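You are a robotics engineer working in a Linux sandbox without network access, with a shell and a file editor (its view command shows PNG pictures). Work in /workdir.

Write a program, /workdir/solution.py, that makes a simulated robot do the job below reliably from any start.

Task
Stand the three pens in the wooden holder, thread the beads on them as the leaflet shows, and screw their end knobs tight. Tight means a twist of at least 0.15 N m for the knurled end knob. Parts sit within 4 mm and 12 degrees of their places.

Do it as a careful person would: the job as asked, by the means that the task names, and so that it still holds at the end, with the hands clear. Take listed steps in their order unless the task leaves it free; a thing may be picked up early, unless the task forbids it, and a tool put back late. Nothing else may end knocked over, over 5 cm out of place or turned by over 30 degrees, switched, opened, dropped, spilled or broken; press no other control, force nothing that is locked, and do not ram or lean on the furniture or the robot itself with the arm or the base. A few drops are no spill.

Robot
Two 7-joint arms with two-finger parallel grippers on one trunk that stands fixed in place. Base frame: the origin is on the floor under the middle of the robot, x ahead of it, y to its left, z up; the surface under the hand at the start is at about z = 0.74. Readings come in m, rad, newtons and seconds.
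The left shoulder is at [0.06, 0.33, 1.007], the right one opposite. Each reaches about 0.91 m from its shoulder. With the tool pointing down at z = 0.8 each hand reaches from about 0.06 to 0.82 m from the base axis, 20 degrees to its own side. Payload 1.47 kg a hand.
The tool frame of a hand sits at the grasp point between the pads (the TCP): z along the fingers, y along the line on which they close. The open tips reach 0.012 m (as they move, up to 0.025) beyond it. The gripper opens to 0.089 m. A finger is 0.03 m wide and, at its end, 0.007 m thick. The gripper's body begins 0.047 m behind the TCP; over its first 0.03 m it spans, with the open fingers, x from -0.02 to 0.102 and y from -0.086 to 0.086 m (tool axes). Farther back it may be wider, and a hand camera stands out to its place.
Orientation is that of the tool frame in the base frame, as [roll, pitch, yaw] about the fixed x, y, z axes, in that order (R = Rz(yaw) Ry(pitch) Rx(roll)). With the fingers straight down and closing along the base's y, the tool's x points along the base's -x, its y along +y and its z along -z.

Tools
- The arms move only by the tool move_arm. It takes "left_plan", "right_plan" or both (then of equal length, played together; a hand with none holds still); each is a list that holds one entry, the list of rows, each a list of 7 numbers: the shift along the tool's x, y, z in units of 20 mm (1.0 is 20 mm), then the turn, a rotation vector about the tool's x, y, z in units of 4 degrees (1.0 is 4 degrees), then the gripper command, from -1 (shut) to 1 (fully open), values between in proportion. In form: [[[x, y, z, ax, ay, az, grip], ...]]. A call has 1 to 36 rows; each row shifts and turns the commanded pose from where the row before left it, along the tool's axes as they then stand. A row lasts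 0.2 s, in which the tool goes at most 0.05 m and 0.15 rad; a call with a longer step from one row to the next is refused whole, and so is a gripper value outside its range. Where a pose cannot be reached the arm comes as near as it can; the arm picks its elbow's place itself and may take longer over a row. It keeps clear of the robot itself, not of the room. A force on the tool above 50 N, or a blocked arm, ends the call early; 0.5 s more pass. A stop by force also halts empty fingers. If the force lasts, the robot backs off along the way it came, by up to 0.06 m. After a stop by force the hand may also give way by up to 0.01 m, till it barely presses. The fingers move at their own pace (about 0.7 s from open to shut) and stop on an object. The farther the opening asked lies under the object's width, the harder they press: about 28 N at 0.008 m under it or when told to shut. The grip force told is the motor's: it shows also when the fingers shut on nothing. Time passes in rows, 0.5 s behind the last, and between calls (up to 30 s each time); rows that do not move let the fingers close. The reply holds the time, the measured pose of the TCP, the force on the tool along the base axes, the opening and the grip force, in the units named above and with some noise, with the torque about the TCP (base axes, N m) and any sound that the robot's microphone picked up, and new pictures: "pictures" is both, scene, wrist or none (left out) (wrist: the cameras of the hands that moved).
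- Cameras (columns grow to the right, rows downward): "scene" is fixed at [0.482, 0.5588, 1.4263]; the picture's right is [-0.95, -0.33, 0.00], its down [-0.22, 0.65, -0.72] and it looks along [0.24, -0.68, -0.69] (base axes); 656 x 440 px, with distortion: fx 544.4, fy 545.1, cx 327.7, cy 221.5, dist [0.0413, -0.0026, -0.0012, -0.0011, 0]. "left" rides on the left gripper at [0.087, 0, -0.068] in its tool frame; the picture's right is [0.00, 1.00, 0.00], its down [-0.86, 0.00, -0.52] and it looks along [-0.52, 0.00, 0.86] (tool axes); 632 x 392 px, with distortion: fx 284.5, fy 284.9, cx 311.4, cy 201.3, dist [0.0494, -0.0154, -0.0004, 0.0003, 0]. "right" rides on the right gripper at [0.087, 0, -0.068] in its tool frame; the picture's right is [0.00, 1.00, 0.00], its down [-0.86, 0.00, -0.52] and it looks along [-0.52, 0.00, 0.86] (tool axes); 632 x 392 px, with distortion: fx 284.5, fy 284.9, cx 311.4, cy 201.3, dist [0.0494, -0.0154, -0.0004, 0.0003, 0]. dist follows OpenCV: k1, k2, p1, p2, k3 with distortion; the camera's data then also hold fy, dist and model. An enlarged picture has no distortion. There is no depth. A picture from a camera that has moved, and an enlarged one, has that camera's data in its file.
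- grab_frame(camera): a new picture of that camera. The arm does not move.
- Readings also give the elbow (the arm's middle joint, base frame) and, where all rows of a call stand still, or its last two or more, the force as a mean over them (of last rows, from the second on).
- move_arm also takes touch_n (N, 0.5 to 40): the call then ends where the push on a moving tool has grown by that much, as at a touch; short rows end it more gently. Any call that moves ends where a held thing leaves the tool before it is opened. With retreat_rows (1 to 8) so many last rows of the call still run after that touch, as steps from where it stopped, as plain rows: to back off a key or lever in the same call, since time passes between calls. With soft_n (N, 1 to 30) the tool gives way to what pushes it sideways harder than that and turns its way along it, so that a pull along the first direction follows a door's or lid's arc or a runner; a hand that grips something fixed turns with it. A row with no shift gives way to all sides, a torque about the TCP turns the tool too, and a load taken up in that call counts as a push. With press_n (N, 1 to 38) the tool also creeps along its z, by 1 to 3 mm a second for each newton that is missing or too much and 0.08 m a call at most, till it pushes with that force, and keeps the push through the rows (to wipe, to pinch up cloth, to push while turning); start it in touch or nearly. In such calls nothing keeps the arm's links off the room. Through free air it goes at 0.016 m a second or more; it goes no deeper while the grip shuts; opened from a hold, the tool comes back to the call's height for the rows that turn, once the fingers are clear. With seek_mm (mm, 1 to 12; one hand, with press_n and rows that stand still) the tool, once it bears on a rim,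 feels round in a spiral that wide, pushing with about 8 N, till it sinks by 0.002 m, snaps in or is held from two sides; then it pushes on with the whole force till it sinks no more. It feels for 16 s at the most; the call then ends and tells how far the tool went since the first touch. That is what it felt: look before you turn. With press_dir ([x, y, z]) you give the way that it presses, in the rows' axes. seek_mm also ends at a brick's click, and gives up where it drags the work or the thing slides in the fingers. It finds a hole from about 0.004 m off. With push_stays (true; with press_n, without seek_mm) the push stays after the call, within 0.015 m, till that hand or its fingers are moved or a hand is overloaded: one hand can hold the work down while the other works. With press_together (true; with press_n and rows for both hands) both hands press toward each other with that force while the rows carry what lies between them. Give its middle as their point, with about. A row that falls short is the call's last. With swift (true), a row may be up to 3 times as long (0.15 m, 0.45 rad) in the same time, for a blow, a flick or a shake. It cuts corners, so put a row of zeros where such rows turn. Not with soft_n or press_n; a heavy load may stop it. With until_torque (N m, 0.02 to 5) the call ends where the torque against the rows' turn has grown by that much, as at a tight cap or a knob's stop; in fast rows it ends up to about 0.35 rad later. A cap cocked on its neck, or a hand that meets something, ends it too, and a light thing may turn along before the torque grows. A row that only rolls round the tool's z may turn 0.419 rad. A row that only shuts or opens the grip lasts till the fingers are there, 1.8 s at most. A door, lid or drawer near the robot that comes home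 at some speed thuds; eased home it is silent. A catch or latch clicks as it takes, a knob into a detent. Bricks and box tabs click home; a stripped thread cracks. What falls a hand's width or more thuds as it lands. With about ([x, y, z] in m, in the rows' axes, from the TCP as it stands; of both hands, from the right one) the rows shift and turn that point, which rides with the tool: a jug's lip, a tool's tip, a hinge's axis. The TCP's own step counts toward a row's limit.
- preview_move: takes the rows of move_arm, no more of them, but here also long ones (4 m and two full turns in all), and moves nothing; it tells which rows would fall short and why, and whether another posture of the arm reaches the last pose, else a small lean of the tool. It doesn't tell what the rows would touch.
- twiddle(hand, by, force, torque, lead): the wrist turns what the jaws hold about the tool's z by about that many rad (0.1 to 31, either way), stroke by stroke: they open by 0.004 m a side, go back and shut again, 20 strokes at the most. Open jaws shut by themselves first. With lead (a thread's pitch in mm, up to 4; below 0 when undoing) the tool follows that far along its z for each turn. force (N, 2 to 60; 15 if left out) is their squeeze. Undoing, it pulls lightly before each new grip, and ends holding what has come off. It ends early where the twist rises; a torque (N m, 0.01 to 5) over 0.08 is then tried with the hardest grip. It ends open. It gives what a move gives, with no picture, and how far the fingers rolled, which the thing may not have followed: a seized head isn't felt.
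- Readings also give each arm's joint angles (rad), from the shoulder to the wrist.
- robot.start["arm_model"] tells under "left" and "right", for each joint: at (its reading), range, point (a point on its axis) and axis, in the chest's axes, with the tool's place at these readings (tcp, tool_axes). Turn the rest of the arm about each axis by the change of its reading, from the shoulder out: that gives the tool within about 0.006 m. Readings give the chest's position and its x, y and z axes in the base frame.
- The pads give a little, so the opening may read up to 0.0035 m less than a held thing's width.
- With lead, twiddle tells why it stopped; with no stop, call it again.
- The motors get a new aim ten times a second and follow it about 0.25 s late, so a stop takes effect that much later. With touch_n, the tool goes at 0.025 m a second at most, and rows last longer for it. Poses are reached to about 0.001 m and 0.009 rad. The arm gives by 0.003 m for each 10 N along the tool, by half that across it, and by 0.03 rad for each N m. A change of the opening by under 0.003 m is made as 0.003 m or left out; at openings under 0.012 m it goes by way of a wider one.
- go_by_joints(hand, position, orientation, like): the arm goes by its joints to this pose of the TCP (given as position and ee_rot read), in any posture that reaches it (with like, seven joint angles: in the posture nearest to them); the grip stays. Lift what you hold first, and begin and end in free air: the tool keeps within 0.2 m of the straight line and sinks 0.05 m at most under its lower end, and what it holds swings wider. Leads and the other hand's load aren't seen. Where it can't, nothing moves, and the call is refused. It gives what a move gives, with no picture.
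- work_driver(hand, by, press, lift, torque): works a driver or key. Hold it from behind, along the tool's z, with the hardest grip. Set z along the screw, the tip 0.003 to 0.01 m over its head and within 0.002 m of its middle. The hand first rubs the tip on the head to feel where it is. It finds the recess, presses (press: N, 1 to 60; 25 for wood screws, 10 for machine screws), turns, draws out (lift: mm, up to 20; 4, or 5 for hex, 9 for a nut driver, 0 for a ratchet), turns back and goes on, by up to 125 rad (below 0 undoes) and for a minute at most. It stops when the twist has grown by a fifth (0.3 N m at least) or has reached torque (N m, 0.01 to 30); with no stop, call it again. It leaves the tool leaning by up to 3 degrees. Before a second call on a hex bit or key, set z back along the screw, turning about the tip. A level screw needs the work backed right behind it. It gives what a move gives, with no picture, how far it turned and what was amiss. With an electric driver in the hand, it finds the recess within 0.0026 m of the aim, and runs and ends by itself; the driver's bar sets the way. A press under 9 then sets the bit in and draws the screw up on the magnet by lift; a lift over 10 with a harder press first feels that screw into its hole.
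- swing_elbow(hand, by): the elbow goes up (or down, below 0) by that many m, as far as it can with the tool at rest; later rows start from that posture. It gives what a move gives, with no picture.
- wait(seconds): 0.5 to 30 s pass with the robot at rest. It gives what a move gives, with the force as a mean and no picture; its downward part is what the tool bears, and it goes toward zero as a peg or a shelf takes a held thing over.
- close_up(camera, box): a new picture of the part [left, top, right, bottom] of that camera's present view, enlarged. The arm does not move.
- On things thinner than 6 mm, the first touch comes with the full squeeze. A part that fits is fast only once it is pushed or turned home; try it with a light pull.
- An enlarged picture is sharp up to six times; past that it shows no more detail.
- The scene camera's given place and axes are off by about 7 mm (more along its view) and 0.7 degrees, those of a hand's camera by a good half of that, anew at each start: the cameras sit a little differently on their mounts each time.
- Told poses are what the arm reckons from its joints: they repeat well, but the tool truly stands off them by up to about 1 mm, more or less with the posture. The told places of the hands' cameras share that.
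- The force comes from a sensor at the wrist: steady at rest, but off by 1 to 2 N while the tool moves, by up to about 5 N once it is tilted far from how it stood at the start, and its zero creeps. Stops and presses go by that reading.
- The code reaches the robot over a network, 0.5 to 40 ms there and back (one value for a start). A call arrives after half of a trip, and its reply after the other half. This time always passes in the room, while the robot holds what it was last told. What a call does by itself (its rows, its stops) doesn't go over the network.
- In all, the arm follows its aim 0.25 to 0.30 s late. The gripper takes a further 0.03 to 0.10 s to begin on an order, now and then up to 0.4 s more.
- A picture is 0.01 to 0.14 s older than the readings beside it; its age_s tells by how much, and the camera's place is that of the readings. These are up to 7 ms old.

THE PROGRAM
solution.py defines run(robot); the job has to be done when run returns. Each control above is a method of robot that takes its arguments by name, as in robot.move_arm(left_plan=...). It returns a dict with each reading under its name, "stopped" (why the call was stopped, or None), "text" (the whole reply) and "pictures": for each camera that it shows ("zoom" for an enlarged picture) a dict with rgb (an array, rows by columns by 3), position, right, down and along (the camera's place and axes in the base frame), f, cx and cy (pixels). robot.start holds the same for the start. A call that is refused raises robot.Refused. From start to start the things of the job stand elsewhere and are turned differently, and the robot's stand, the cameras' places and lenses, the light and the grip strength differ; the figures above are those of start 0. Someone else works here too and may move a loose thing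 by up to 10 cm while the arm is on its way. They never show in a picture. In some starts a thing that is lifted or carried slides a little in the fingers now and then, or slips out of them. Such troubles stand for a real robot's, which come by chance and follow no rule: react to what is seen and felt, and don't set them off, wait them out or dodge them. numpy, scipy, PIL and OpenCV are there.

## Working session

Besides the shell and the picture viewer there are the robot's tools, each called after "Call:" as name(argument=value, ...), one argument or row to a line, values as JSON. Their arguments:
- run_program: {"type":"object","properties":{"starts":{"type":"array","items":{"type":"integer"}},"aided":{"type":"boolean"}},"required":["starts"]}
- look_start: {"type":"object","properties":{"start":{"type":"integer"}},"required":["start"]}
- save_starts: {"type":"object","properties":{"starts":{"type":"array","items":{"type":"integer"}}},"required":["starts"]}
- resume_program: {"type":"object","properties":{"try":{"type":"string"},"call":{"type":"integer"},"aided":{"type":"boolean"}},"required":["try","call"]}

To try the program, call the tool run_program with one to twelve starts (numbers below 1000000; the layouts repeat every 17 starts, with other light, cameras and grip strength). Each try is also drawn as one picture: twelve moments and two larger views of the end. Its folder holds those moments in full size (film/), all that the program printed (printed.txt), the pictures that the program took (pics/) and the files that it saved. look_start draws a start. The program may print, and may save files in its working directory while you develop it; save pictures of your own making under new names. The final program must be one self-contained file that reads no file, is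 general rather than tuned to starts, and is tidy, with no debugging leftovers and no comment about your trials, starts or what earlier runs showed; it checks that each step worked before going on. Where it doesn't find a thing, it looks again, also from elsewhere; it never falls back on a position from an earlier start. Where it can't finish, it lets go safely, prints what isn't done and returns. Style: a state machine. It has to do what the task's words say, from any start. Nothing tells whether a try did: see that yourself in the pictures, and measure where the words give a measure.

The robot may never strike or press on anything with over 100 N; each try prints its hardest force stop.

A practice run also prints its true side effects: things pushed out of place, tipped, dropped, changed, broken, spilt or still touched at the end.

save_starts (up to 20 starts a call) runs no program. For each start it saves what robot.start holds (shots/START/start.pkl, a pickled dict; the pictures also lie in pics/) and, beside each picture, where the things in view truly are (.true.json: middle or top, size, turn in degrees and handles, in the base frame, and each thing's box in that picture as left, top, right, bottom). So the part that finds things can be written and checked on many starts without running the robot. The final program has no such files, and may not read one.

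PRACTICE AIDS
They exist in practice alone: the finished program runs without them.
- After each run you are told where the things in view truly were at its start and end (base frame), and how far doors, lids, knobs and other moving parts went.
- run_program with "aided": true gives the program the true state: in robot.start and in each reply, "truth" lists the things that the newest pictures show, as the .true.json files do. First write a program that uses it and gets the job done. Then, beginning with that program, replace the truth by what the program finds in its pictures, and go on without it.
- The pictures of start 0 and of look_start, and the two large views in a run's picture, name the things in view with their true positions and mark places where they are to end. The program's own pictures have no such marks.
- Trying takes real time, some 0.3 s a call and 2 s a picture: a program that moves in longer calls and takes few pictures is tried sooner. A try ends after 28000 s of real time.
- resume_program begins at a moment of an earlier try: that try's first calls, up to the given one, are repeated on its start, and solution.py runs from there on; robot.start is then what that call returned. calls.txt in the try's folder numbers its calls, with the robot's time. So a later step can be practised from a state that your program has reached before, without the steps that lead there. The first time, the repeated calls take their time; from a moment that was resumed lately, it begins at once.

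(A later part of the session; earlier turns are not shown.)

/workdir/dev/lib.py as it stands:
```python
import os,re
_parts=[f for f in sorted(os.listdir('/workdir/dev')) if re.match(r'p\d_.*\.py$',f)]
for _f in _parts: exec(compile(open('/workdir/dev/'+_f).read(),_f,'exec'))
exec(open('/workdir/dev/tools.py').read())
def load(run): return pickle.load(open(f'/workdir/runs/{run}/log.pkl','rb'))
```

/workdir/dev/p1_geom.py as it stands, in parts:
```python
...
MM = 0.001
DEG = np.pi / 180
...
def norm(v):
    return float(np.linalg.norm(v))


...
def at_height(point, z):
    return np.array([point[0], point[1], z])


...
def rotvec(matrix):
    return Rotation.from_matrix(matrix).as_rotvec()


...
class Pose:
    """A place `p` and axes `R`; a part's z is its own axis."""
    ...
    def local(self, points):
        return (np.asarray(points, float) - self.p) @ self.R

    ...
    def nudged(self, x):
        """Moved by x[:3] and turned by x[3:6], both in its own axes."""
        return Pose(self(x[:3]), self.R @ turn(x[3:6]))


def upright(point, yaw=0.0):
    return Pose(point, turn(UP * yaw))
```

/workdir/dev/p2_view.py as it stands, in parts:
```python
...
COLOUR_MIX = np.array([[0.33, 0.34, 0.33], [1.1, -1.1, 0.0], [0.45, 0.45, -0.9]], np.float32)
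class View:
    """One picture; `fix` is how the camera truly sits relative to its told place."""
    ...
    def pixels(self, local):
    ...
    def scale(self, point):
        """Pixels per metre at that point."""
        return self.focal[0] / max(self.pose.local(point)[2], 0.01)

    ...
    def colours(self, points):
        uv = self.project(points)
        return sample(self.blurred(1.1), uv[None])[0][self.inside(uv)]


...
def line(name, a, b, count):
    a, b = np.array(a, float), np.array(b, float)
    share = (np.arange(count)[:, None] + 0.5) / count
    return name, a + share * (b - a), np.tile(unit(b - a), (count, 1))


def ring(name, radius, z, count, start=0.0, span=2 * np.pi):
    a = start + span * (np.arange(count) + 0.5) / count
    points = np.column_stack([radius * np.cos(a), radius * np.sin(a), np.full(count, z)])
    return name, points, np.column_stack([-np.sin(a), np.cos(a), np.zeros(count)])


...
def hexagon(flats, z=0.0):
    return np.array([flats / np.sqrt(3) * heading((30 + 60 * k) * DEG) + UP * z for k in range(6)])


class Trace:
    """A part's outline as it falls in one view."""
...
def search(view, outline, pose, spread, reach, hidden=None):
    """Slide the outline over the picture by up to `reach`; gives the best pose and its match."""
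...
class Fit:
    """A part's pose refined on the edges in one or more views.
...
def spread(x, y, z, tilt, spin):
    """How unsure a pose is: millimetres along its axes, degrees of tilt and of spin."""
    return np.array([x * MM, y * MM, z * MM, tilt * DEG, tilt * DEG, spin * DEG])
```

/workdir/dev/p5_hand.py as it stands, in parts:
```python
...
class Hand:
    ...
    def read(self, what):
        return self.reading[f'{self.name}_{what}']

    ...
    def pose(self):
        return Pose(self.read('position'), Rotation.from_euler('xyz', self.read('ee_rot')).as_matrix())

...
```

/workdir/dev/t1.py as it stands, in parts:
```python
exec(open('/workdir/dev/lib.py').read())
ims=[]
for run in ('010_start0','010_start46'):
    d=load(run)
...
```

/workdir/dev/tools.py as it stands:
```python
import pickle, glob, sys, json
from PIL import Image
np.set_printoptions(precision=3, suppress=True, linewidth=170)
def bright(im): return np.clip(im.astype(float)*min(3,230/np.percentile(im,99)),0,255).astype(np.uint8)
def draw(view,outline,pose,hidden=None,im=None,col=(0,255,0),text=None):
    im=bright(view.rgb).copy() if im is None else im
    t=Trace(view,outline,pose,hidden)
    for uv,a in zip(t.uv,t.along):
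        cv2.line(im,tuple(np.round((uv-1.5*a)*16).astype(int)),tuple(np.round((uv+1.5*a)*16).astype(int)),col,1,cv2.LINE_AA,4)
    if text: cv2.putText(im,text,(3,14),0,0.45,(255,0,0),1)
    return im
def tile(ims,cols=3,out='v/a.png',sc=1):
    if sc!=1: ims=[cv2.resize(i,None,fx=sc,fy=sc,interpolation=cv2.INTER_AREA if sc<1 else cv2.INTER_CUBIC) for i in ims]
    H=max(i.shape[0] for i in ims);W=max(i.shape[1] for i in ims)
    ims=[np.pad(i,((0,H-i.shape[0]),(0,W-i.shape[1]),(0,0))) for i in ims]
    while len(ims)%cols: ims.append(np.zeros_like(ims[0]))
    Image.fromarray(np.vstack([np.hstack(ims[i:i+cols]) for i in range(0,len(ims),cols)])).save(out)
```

View /workdir/v/a.png

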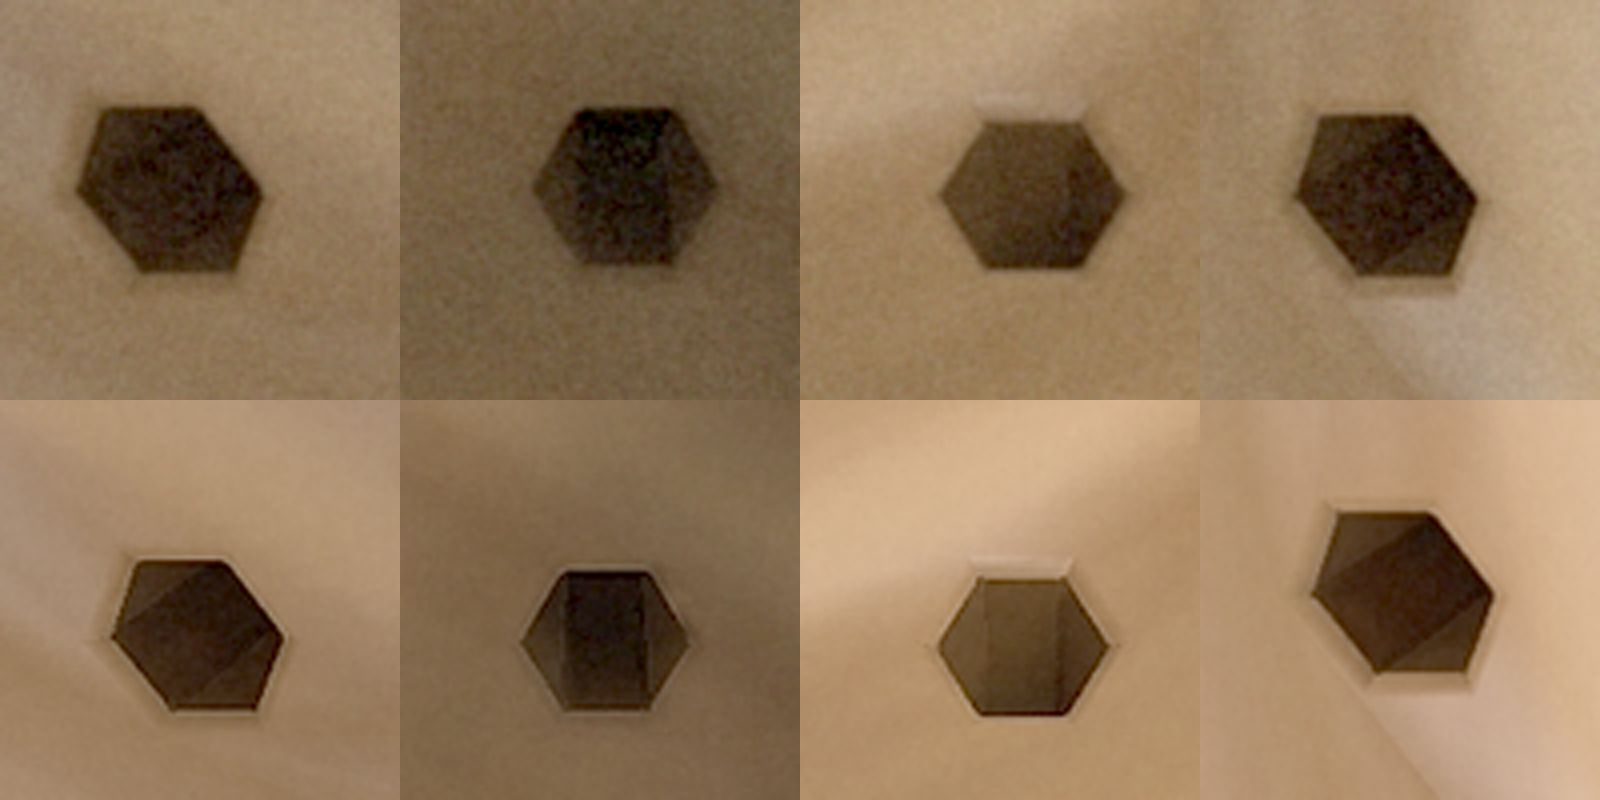

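```bash
cd /workdir; cat > dev/t2.py <<'EOF'
exec(open('/workdir/dev/lib.py').read())
import time
def make(P):
    pitch,flats,hz,L,W=P
    def outline(eye):
        edges=[]
        for k in (-1,0,1):
            c=hexagon(flats,hz)+[k*pitch,0,0]
            edges+=[line(f'hole {k}',c[i]*0.85+c[i-1]*0.15,c[i]*0.15+c[i-1]*0.85,3) for i in range(6)]
        for s in (1,-1):
            edges.append(line('side',[-L/2+0.01,s*W/2,0],[L/2-0.01,s*W/2,0],16))
            edges.append(line('end',[s*L/2,-W/2+0.01,0],[s*L/2,W/2-0.01,0],8))
        return edges
    return outline
P0=np.array([0.0555,0.0125,-0.001,0.17,0.075])
for run in ('010_start0','010_start46'):
  d=load(run)
  for cam in ('left','right'):
    es=[e for e in d['log'] if e['tag']=='cal' and e['cam']==cam]
    t=[t for t in es[0]['truth'] if 'holder' in t['name']][0]
    H=upright(at_height(t['centre'],0.782),t['yaw']*DEG)
    obs=[];ims=[]
    for e in es:
        v=View(e['pic'])
        p,m=search(v,make(P0),H,spread(8,8,1,0.3,0.5),0.015)
        f=Fit([v],make(P0),p,spread(8,8,8,1.5,2))
        tr=Trace(v,make(P0),f.pose); off,st=tr.edges(2,1.1)
        ok=(st>0.03)&(np.abs(off)<1.5)
        allp=np.vstack([x[1] for x in make(P0)(None)])
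        idx=np.array([np.argmin(np.linalg.norm(allp-q,axis=1)) for q in tr.local[ok]])
        obs.append((v,idx,(tr.uv+off[:,None]*tr.across)[ok],tr.across[ok]))
        ims.append(draw(v,make(P0),f.pose))
    def res(x,sel,free):
        fix=Pose([0,0,0]).nudged(x[:6]); h=H.nudged(x[6:12]); pts=h(np.vstack([q[1] for q in make(P0+x[12:17])(None)]))
        r=[np.sum((v.pixels((v.told*fix).local(pts[i]))-uv)*n,1)/v.scale(h.p)/(0.3*MM)*0.3 for k,(v,i,uv,n) in enumerate(obs) if k in sel]
        return np.r_[np.concatenate(r),x[:3]/0.004,x[3:6]/0.008,x[8]/(free*MM),x[9:11]/0.002,x[12:17]/[0.001,0.001,0.001,0.002,0.002]]
    print(run,cam,t['centre'],t['yaw'])
    for sel,free in ((range(7),0.3),(range(7),5),((0,3,4,5),0.3),((0,1,2,4),0.3),((0,3,4),0.3),((0,3,6),0.3),((0,4,6),0.3)):
        s=least_squares(res,np.zeros(17),args=(sel,free),loss='soft_l1',x_scale=1e-3)
        x=s.x; print(' ',list(sel),'fix',x[:3]/MM,x[3:6]/DEG,'H',H.R@x[6:9]/MM,round(x[11]/DEG,2),'dims',(P0+x[12:17])/MM,'rms',round(np.sqrt(np.mean(res(x,range(7),free)[:-14]**2)),2))
tile(ims,4,sc=0.7)
EOF
time python dev/t2.py
```

```text
010_start0 left [0.46, 0.007, 0.761] -150.0
  [0, 1, 2, 3, 4, 5, 6] fix [-1.581  0.375  2.63 ] [ 0.153  0.012 -0.021] H [-0.701 -0.535 -0.408] 0.16 dims [ 55.844  12.399  -1.188 169.55   74.682] rms 0.13
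  [0, 1, 2, 3, 4, 5, 6] fix [-1.576  0.329  2.735] [ 0.152  0.015 -0.02 ] H [-0.722 -0.549 -0.629] 0.16 dims [ 55.831  12.396  -1.042 169.646  74.747] rms 0.12
  [0, 3, 4, 5] fix [-1.56   0.817  1.968] [ 0.172 -0.01   0.066] H [-0.638 -0.538  0.009] 0.07 dims [ 55.859  12.4    -0.913 169.899  74.886] rms 0.23
  [0, 1, 2, 4] fix [-1.556  0.344  2.183] [ 0.12   0.032 -0.024] H [-0.66 -0.7   0.01] 0.19 dims [ 55.821  12.396  -1.108 169.675  74.665] rms 0.2
  [0, 3, 4] fix [-1.653  0.655  1.826] [0.156 0.041 0.001] H [-0.59  -0.658  0.007] 0.16 dims [ 55.909  12.408  -0.976 169.921  74.904] rms 0.22
  [0, 3, 6] fix [-2.208  0.59   1.827] [0.158 0.034 0.021] H [-0.267 -0.209  0.003] 0.15 dims [ 55.928  12.421  -1.058 169.854  74.889] rms 0.3
  [0, 4, 6] fix [-1.019 -0.769  1.434] [-0.181 -0.008  0.006] H [-1.238 -0.769 -0.15 ] 0.11 dims [ 56.034  12.447  -1.198 170.084  74.879] rms 0.58
010_start0 right [0.46, 0.007, 0.761] -150.0
  [0, 1, 2, 3, 4, 5, 6] fix [-1.174 -0.678 -1.069] [-0.07  -0.234 -0.231] H [-0.909 -0.721 -0.114] 0.19 dims [ 55.855  12.415  -1.185 169.572  74.787] rms 0.14
  [0, 1, 2, 3, 4, 5, 6] fix [-1.169 -0.708 -1.015] [-0.072 -0.237 -0.23 ] H [-0.912 -0.712 -0.208] 0.19 dims [ 55.847  12.412  -1.119 169.608  74.8  ] rms 0.14
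  [0, 3, 4, 5] fix [-1.184 -0.46  -1.288] [-0.057 -0.323  0.043] H [-0.853 -0.655 -0.002] -0.12 dims [ 55.756  12.405  -0.729 169.781  74.927] rms 0.21
  [0, 1, 2, 4] fix [-1.216 -0.758 -1.286] [-0.124 -0.251 -0.237] H [-1.025 -0.664 -0.001] 0.18 dims [ 55.793  12.404  -0.968 169.625  74.953] rms 0.18
  [0, 3, 4] fix [-1.206 -0.217 -1.145] [-0.023 -0.264 -0.064] H [-0.798 -0.779 -0.003] -0.0 dims [ 55.641  12.385  -0.441 169.729  74.96 ] rms 0.27
  [0, 3, 6] fix [-1.144 -0.486 -1.355] [-0.066 -0.244 -0.121] H [-0.891 -0.916 -0.002] 0.08 dims [ 55.877  12.461  -1.302 169.663  74.7  ] rms 0.2
  [0, 4, 6] fix [-1.25  -0.922 -0.52 ] [-0.089 -0.256 -0.173] H [-1.021 -0.69  -0.09 ] 0.12 dims [ 55.636  12.387  -1.188 168.986  74.651] rms 0.19
010_start46 left [0.459, -0.013, 0.761] -150.0
  [0, 1, 2, 3, 4, 5, 6] fix [-0.339  1.515 -9.829] [0.555 0.1   0.138] H [-0.247  0.842 -0.943] 0.08 dims [ 56.406  11.883  -2.586 169.081  75.737] rms 1.32
  [0, 1, 2, 3, 4, 5, 6] fix [-0.372  1.484 -8.55 ] [0.63  0.154 0.105] H [-0.371  0.781 -2.047] 0.15 dims [ 56.232  11.843  -1.878 169.447  76.062] rms 1.27
  [0, 3, 4, 5] fix [-2.971  2.109  5.156] [ 1.338  0.823 -0.105] H [-0.711  0.177  0.023] 0.67 dims [ 53.138  11.618  -1.32  160.307  71.393] rms 2.62
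  [0, 1, 2, 4] fix [ 3.704  6.509 -7.823] [ 0.793 -0.759  0.107] H [-3.027  3.316  0.005] -0.5 dims [ 56.473  11.927  -1.476 174.137  75.767] rms 2.24
  [0, 3, 4] fix [-1.952  2.745  3.283] [1.169 0.568 0.139] H [-1.609  0.61   0.012] 0.24 dims [ 53.6    11.689  -1.054 165.277  71.946] rms 2.64
  [0, 3, 6] fix [-4.144 -0.237 -3.884] [0.868 0.579 0.044] H [ 2.452  0.851 -0.011] 0.48 dims [ 54.2    11.995  -0.802 165.341  73.042] rms 2.15
  [0, 4, 6] fix [-0.093 -0.833 -3.351] [ 0.363  0.754 -1.569] H [-1.537  0.295 -2.632] 2.01 dims [ 54.749  12.016  -1.306 167.041  73.764] rms 1.65
010_start46 right [0.459, -0.013, 0.761] -150.0
  [0, 1, 2, 3, 4, 5, 6] fix [-1.325  1.744 -2.603] [ 0.28  -0.433  0.2  ] H [ 0.409  0.482 -0.116] -0.12 dims [ 55.995  12.483  -1.183 170.088  75.076] rms 0.16
  [0, 1, 2, 3, 4, 5, 6] fix [-1.319  1.714 -2.55 ] [ 0.277 -0.435  0.201] H [ 0.407  0.489 -0.211] -0.12 dims [ 55.986  12.481  -1.113 170.125  75.089] rms 0.16
  [0, 3, 4, 5] fix [-1.356  1.669 -2.151] [ 0.272 -0.362  0.004] H [ 0.477  0.532 -0.011] 0.06 dims [ 55.654  12.405  -0.547 169.628  74.958] rms 0.26
  [0, 1, 2, 4] fix [-1.576  1.929 -2.657] [ 0.291 -0.395  0.258] H [ 0.4    0.424 -0.014] -0.17 dims [ 55.972  12.492  -1.149 170.179  75.03 ] rms 0.19
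  [0, 3, 4] fix [-1.523  1.614 -2.252] [ 0.245 -0.301 -0.115] H [ 0.345  0.473 -0.013] 0.2 dims [ 55.761  12.451  -0.845 169.716  74.878] rms 0.24
  [0, 3, 6] fix [-1.499  1.496 -2.356] [ 0.227 -0.347 -0.001] H [ 0.234  0.459 -0.007] 0.09 dims [ 55.903  12.474  -1.374 169.669  74.651] rms 0.23
  [0, 4, 6] fix [-1.116  0.754 -2.145] [ 0.125 -0.481 -0.025] H [ 0.115  0.819 -0.047] 0.04 dims [ 55.802  12.443  -1.257 169.362  74.667] rms 0.43
real	0m6.483s
user	0m7.343s
sys	0m0.282s
```

```bash
cd /workdir; cat > dev/t3.py <<'EOF'
exec(open('/workdir/dev/t2.py').read().split("for run in")[0])
d=load('010_start46')
for c in ('left','right'):
    p=d['start']['pictures'][c]; print({k:v for k,v in p.items() if k!='rgb'})
es=[e for e in d['log'] if e['tag']=='cal' and e['cam']=='left']
t=[t for t in es[0]['truth'] if 'holder' in t['name']][0]
H=upright(at_height(t['centre'],0.782),t['yaw']*DEG); ims=[]
for e in es:
    v=View(e['pic']); print({k:(np.round(x,4) if not isinstance(x,str) else x) for k,x in e['pic'].items() if k not in('rgb','right','down')})
    p,m=search(v,make(P0),H,spread(8,8,1,0.3,0.5),0.015)
    f=Fit([v],make(P0),p,spread(8,8,8,1.5,2))
    print('    ',(f.pose.p-H.p)/MM,rotvec(H.R.T@f.pose.R)/DEG,f.share)
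    ims.append(draw(v,make(P0),f.pose,im=draw(v,make(P0),H,col=(255,0,0))))
tile(ims,3,sc=0.8)
EOF
python dev/t3.py; for s in 0 1 2 3 4 5 6 7 8 9 10 11 12 13 14 15 16; do python - <<EOF
import pickle,numpy as np
s=pickle.load(open('/workdir/shots/$s/start.pkl','rb'))
from scipy.spatial.transform import Rotation as R
o=[]
for c in ('left','right'):
    p=s['pictures'][c]; M=R.from_euler('xyz',s[c+'_ee_rot']).as_matrix()
    o.append((np.round((np.array(p['position'])-s[c+'_position'])@M*1000,1).tolist(),np.round(np.array(p['along'])@M,3).tolist(),round(p['f'],1)))
print($s,o)
EOF
done
```

```text
{'position': array([0.282, 0.136, 1.16 ]), 'right': array([-0.002,  1.   ,  0.002]), 'down': array([0.856, 0.001, 0.517]), 'along': array([ 0.517,  0.003, -0.856]), 'f': 284.5, 'cx': 311.4, 'cy': 201.3, 'fy': 284.9, 'dist': array([ 0.049, -0.015, -0.   ,  0.   ,  0.   ]), 'model': 'radial', 'age_s': 0.143}
{'position': array([ 0.464, -0.27 ,  1.075]), 'right': array([-0.002,  1.   ,  0.002]), 'down': array([0.856, 0.001, 0.518]), 'along': array([ 0.518,  0.002, -0.856]), 'f': 284.5, 'cx': 311.4, 'cy': 201.3, 'fy': 284.9, 'dist': array([ 0.049, -0.015, -0.   ,  0.   ,  0.   ]), 'model': 'radial', 'age_s': 0.136}
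{'position': array([ 0.526, -0.051,  1.083]), 'along': array([-0.447,  0.26 , -0.856]), 'f': np.float64(969.1), 'cx': np.float64(317.4), 'cy': np.float64(485.0), 'age_s': np.float64(0.117)}
     [-5.596  4.342 -8.569] [0.976 0.303 0.113] 0.8541666666666666
{'position': array([0.525, 0.027, 0.931]), 'along': array([-0.447,  0.26 , -0.856]), 'f': np.float64(483.2), 'cx': np.float64(100.5), 'cy': np.float64(333.9), 'age_s': np.float64(0.135)}
     [ 0.661  6.232 -4.507] [0.278 0.122 0.139] 0.4148936170212766
{'position': array([ 0.458, -0.09 ,  0.932]), 'along': array([-0.447,  0.261, -0.856]), 'f': np.float64(487.6), 'cx': np.float64(520.3), 'cy': np.float64(336.9), 'age_s': np.float64(0.121)}
     [-0.453 -0.006 -1.558] [-2.049  0.869 -0.288] 0.5056179775280899
{'position': array([ 0.497, -0.035,  0.904]), 'along': array([-0.447,  0.261, -0.856]), 'f': np.float64(417.1), 'cx': np.float64(316.7), 'cy': np.float64(278.9), 'age_s': np.float64(0.141)}
     [-0.909 -1.5    1.019] [-0.851  1.193 -0.44 ] 0.46808510638297873
{'position': array([ 0.441, -0.044,  0.931]), 'along': array([ 0.259,  0.447, -0.856]), 'f': np.float64(482.7), 'cx': np.float64(316.7), 'cy': np.float64(334.0), 'age_s': np.float64(0.129)}
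     [-1.645  0.598 -1.983] [ 0.469  0.51  -0.134] 0.6301369863013698
{'position': array([0.479, 0.019, 0.931]), 'along': array([-0.257, -0.451, -0.855]), 'f': np.float64(482.7), 'cx': np.float64(320.0), 'cy': np.float64(334.0), 'age_s': np.float64(0.129)}
     [-0.542 -1.1   -0.157] [0.871 2.741 0.947] 0.5135135135135135
{'position': array([0.46 , 0.069, 0.933]), 'along': array([-0.002, -0.237, -0.972]), 'f': np.float64(546.5), 'cx': np.float64(318.7), 'cy': np.float64(332.4), 'age_s': np.float64(0.132)}
     [  0.003  -0.357 -10.349] [-0.898  0.684  0.508] 0.6597938144329897
0 [([86.6, 0.7, -67.7], [-0.517, 0.001, 0.856], 284.5), ([87.0, 1.0, -68.3], [-0.517, -0.0, 0.856], 284.5)]
1 [([86.3, 0.5, -67.9], [-0.519, -0.0, 0.855], 284.5), ([86.9, 1.0, -68.1], [-0.519, 0.001, 0.855], 284.5)]
2 [([86.5, 0.7, -67.9], [-0.518, -0.001, 0.855], 284.5), ([86.7, 1.2, -68.1], [-0.518, 0.0, 0.855], 284.5)]
3 [([86.4, 0.3, -68.3], [-0.519, 0.001, 0.855], 284.5), ([86.8, 0.8, -68.0], [-0.518, 0.001, 0.855], 284.5)]
4 [([87.1, 0.4, -67.4], [-0.515, 0.001, 0.857], 284.5), ([86.5, 1.2, -68.1], [-0.514, 0.0, 0.858], 284.5)]
5 [([86.5, 0.3, -68.2], [-0.516, 0.0, 0.857], 284.5), ([86.9, 0.9, -68.0], [-0.516, 0.0, 0.857], 284.5)]
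6 [([86.5, 0.8, -67.9], [-0.518, -0.0, 0.855], 284.5), ([86.7, 0.9, -68.2], [-0.517, -0.0, 0.856], 284.5)]
7 [([86.7, 0.2, -68.1], [-0.518, 0.001, 0.855], 284.5), ([86.7, 1.2, -68.3], [-0.516, -0.001, 0.856], 284.5)]
8 [([86.5, 0.5, -68.0], [-0.52, 0.001, 0.854], 284.5), ([87.0, 0.9, -67.8], [-0.519, 0.001, 0.855], 284.5)]
9 [([86.4, 0.4, -67.8], [-0.518, 0.001, 0.856], 284.5), ([86.8, 1.1, -68.0], [-0.517, 0.0, 0.856], 284.5)]
10 [([86.6, 0.3, -67.6], [-0.516, 0.001, 0.856], 284.5), ([86.7, 1.1, -68.0], [-0.517, 0.001, 0.856], 284.5)]
11 [([86.3, 0.2, -68.0], [-0.518, 0.001, 0.856], 284.5), ([86.4, 0.9, -68.1], [-0.517, 0.001, 0.856], 284.5)]
12 [([86.3, 0.6, -67.7], [-0.517, 0.002, 0.856], 284.5), ([86.8, 0.9, -68.0], [-0.518, 0.002, 0.855], 284.5)]
13 [([86.4, 0.7, -67.7], [-0.517, -0.0, 0.856], 284.5), ([86.6, 0.9, -68.1], [-0.516, -0.0, 0.856], 284.5)]
14 [([86.5, 0.5, -67.8], [-0.516, 0.0, 0.856], 284.5), ([86.8, 0.9, -68.3], [-0.516, -0.0, 0.857], 284.5)]
15 [([86.3, 0.4, -68.1], [-0.517, 0.0, 0.856], 284.5), ([86.8, 1.0, -68.0], [-0.517, -0.0, 0.856], 284.5)]
16 [([86.4, 0.5, -67.9], [-0.518, -0.001, 0.855], 284.5), ([86.9, 1.2, -68.1], [-0.518, -0.003, 0.855], 284.5)]
```

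View /workdir/v/a.png

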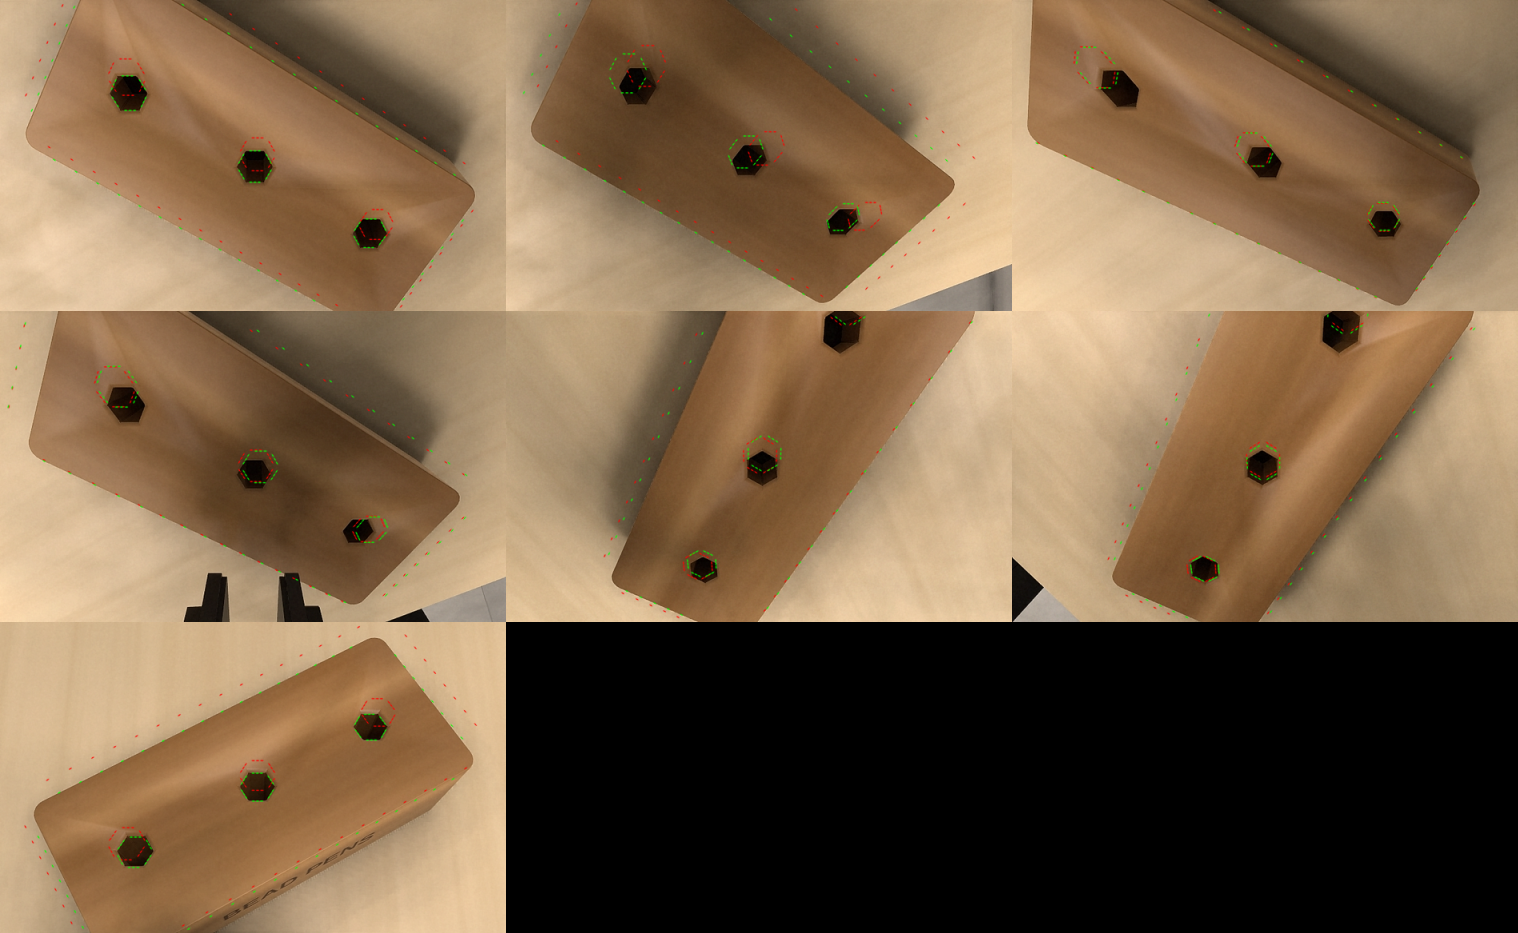

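```bash
cd /workdir; cat > dev/t1.py <<'EOF'
exec(open('/workdir/dev/lib.py').read())
ims=[]
for run in ('010_start23','010_start46'):
    d=load(run)
    for i in (7,9,11): ims.append(bright(d['log'][i]['pic']['rgb']))
for f in ('002_start12/pics/001_zoom.png','002_start12/pics/002_zoom.png','003_start4/pics/008_zoom.png'):
    ims.append(bright(np.array(Image.open('runs/'+f))[...,:3]))
tile(ims,3,sc=0.9)
EOF
python dev/t1.py; python - <<'EOF'
import json,glob
for s in range(17):
    T={}
    for f in glob.glob(f'/workdir/shots/{s}/**/*.true.json',recursive=True):
        j=json.load(open(f)); j=j if isinstance(j,list) else j.get('things',j)
        for t in j: T[t['name']]=t
    print(s,[(k.split()[0]+k.split()[1][0],[round(x*1000) for x in v['size']]) for k,v in T.items() if k in('red flower bead','white flower bead','pink round bead','wooden pen holder','pink bead pen') or 'knob' in k])
EOF
```

```text
0 [('woodenp', [170, 75, 42]), ('pinkb', [12, 14, 140]), ('redf', [23, 23, 16]), ('whitef', [23, 23, 16]), ('pinkr', [19, 19, 16]), ('knurlede', [14, 14, 16])]
1 [('woodenp', [170, 75, 42]), ('pinkb', [12, 14, 140]), ('redf', [23, 23, 16]), ('whitef', [23, 23, 16]), ('pinkr', [19, 19, 16]), ('knurlede', [14, 14, 16])]
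2 [('woodenp', [170, 75, 42]), ('pinkb', [12, 14, 140]), ('redf', [23, 23, 16]), ('whitef', [23, 23, 16]), ('pinkr', [19, 19, 16]), ('knurlede', [14, 14, 16])]
3 [('woodenp', [170, 75, 42]), ('pinkb', [12, 14, 140]), ('redf', [23, 23, 16]), ('whitef', [23, 23, 16]), ('pinkr', [19, 19, 16]), ('knurlede', [14, 14, 16])]
4 [('woodenp', [170, 75, 42]), ('pinkb', [12, 14, 140]), ('redf', [23, 23, 16]), ('whitef', [23, 23, 16]), ('pinkr', [19, 19, 16]), ('knurlede', [14, 14, 16])]
5 [('woodenp', [170, 75, 42]), ('pinkb', [12, 14, 140]), ('redf', [23, 23, 16]), ('whitef', [23, 23, 16]), ('pinkr', [19, 19, 16]), ('knurlede', [14, 14, 16])]
6 [('woodenp', [170, 75, 42]), ('pinkb', [12, 14, 140]), ('redf', [23, 23, 16]), ('whitef', [23, 23, 16]), ('pinkr', [19, 19, 16]), ('knurlede', [14, 14, 16])]
7 [('woodenp', [170, 75, 42]), ('pinkb', [12, 14, 140]), ('redf', [23, 23, 16]), ('whitef', [23, 23, 16]), ('pinkr', [19, 19, 16]), ('knurlede', [14, 14, 16])]
8 [('woodenp', [170, 75, 42]), ('pinkb', [12, 14, 140]), ('redf', [23, 23, 16]), ('whitef', [23, 23, 16]), ('pinkr', [19, 19, 16]), ('knurlede', [14, 14, 16])]
9 [('woodenp', [170, 75, 42]), ('pinkb', [12, 14, 140]), ('redf', [23, 23, 16]), ('whitef', [23, 23, 16]), ('pinkr', [19, 19, 16]), ('knurlede', [14, 14, 16])]
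10 [('woodenp', [170, 75, 42]), ('pinkb', [12, 14, 140]), ('redf', [23, 23, 16]), ('whitef', [23, 23, 16]), ('pinkr', [19, 19, 16]), ('knurlede', [14, 14, 16])]
11 [('woodenp', [170, 75, 42]), ('pinkb', [12, 14, 140]), ('redf', [23, 23, 16]), ('whitef', [23, 23, 16]), ('pinkr', [19, 19, 16]), ('knurlede', [14, 14, 16])]
12 [('woodenp', [170, 75, 42]), ('pinkb', [12, 14, 140]), ('redf', [23, 23, 16]), ('whitef', [23, 23, 16]), ('pinkr', [19, 19, 16]), ('knurlede', [14, 14, 16])]
13 [('woodenp', [170, 75, 42]), ('pinkb', [12, 14, 140]), ('redf', [23, 23, 16]), ('whitef', [23, 23, 16]), ('pinkr', [19, 19, 16]), ('knurlede', [14, 14, 16])]
14 [('woodenp', [170, 75, 42]), ('pinkb', [12, 14, 140]), ('redf', [23, 23, 16]), ('whitef', [23, 23, 16]), ('pinkr', [19, 19, 16]), ('knurlede', [14, 14, 16])]
15 [('woodenp', [170, 75, 42]), ('pinkb', [12, 14, 140]), ('redf', [23, 23, 16]), ('whitef', [23, 23, 16]), ('pinkr', [19, 19, 16]), ('knurlede', [14, 14, 16])]
16 [('woodenp', [170, 75, 42]), ('pinkb', [12, 14, 140]), ('redf', [23, 23, 16]), ('whitef', [23, 23, 16]), ('pinkr', [19, 19, 16]), ('knurlede', [14, 14, 16])]
```

View /workdir/v/a.png

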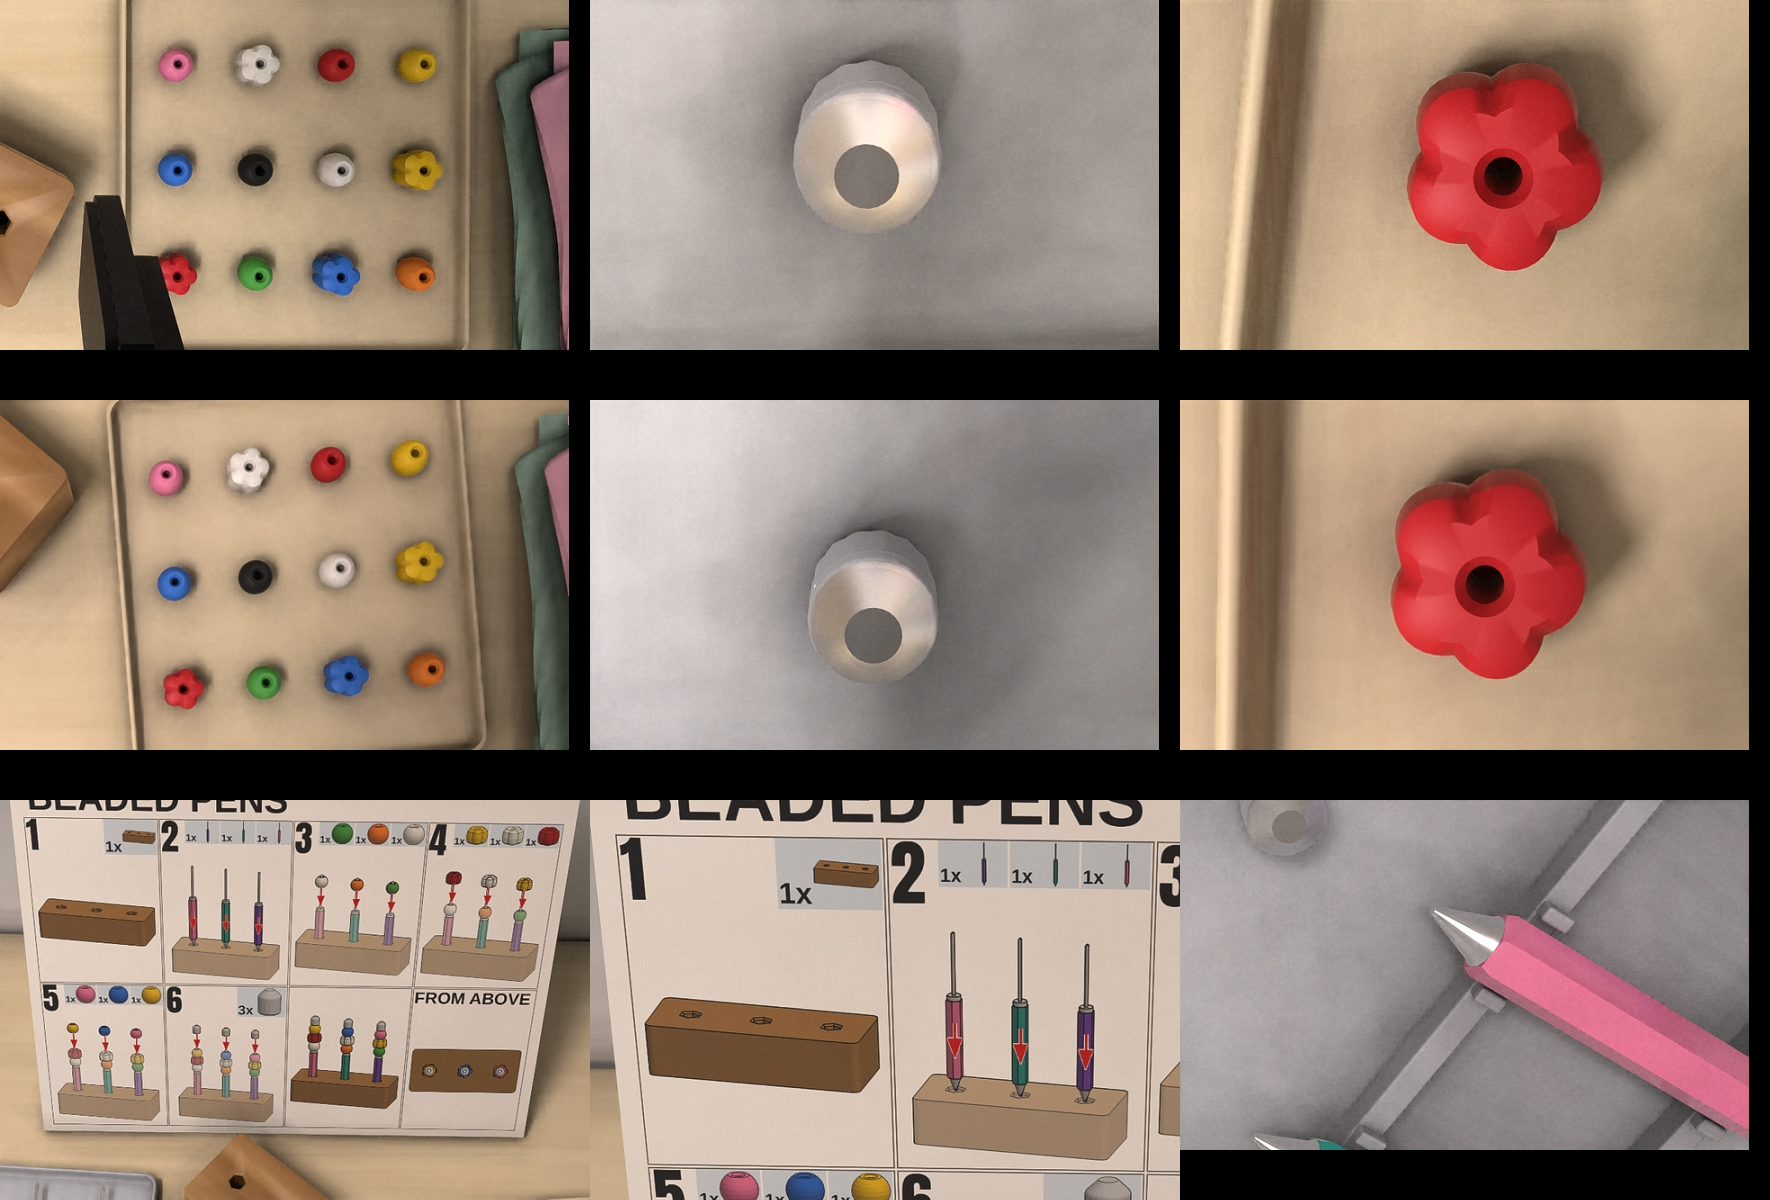

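```bash
cd /workdir; cat > dev/t4.py <<'EOF'
exec(open('/workdir/dev/lib.py').read())
from collections import defaultdict
S=defaultdict(list)
def feat(rgb,table):
    c=np.log((rgb+0.04*table.mean())/(table+0.04*table.mean())); return c@COLOUR_MIX.T
for run in ('010_start0','010_start23','010_start46'):
    d=load(run)
    for e in d['log']:
        if e['tag']=='near':
            v=View(e['pic']); table=np.median(v.colours(np.array([[x,y,0.74] for x in np.arange(0.38,0.46,0.01) for y in np.arange(-0.25,0.25,0.01)])),0); print(run,e['cam'],table)
        if e['tag']=='survey':
            v=View(e['pic']); t2=np.median(v.colours(np.array([[x,y,0.74] for x in np.arange(0.40,0.5,0.01) for y in np.arange(-0.45,0.35,0.01)])),0); print('   survey',t2)
            for t in e['truth']:
                c=np.array(t['centre']); n=t['name']
                if 'holder' in n: pts=upright(at_height(c,0.782),t['yaw']*DEG)([[x,y,0] for x in np.arange(-0.07,0.07,0.01) for y in (-0.025,0.025)])
                elif 'pen' in n: pts=upright(c,t['yaw']*DEG)([[x,0,0.003] for x in np.arange(-0.04,0.0,0.004)]) if abs(t['yaw'])<90 else upright(c,t['yaw']*DEG)([[-x,0,0.003] for x in np.arange(-0.04,0.0,0.004)])
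                else: pts=c+ring('',0.005,0.004,12)[1]
                col=v.colours(pts)
                if len(col)>4: S[n].append(feat(np.median(col,0),t2))
for n in sorted(S): print(n.ljust(22),' '.join(str(np.round(x,2)) for x in S[n]))
EOF
python dev/t4.py
```

```text
010_start0 left [90.832 80.76  62.647]
   survey [100.28   89.733  70.595]
010_start0 right [110.61   99.569  78.411]
   survey [81.31  73.541 58.512]
010_start23 left [111.105  94.399  73.496]
   survey [96.555 82.717 65.13 ]
010_start23 right [119.619 104.624  84.644]
   survey [89.524 78.612 63.975]
010_start46 left [121.476 104.871  83.204]
   survey [107.112  92.992  73.992]
010_start46 right [141.604 121.301  98.891]
   survey [110.936  95.26   77.654]
blue round bead        [-0.37 -0.64 -0.83] [-0.48 -0.61 -0.8 ] [-0.48 -0.61 -0.82]
green round bead       [-0.48 -0.71  0.14] [-0.52 -0.69  0.18] [-0.63 -0.7   0.18]
knurled end knob       [-0.19 -0.07 -0.2 ] [-0.32 -0.09 -0.23] [-0.37 -0.08 -0.2 ] [-0.22 -0.11 -0.22] [-1.8   0.03 -0.04] [-0.28 -0.08 -0.2 ] [-0.17 -0.09 -0.19] [-0.3  -0.11 -0.23] [-0.46 -0.12 -0.23] [-0.23 -0.12 -0.23] [-0.33 -0.09 -0.22] [-0.46 -0.09 -0.21] [-0.51 -0.12 -0.23] [-0.15 -0.11 -0.22] [-0.47 -0.12 -0.23]
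orange round bead      [-0.53  0.55  0.89] [-0.57  0.46  0.72] [-0.73  0.54  0.82]
pink bead pen          [-0.03  0.54 -0.18] [-0.47  0.55 -0.16] [-0.86 -0.09 -0.22] [-0.14  0.49 -0.17] [-0.09 -0.02 -0.22]
pink round bead        [ 0.01  0.48 -0.13] [-0.19  0.5  -0.11] [-0.15  0.44 -0.1 ]
purple bead pen        [-0.19  0.32 -0.67] [-0.64  0.36 -0.67] [-0.24  0.34 -0.67]
red flower bead        [-0.59  1.18  0.27] [-0.94  0.99  0.23] [-0.67  1.16  0.28]
teal bead pen          [-0.6  -1.24 -0.64] [-0.2  -0.62 -0.4 ] [-0.66 -1.18 -0.6 ] [-0.51 -0.12 -0.23] [-0.4  -0.48 -0.35] [-0.33 -0.27 -0.28]
white flower bead      [ 0.39 -0.07 -0.16] [ 0.09 -0.07 -0.15] [ 0.25 -0.08 -0.16]
white round bead       [ 0.23 -0.05 -0.13] [-0.03 -0.05 -0.12] [ 0.12 -0.06 -0.13]
wooden pen holder      [-0.38  0.19  0.29] [-0.21  0.18  0.27] [-0.26  0.19  0.31] [-0.15  0.16  0.19] [-0.48  0.22  0.33] [-0.34  0.2   0.29]
yellow flower bead     [-0.32  0.12  1.22] [-0.61  0.12  1.19] [-0.51  0.13  1.14]
yellow round bead      [-0.36  0.12  1.04] [-0.73  0.14  1.27] [-0.48  0.12  1.09]
```

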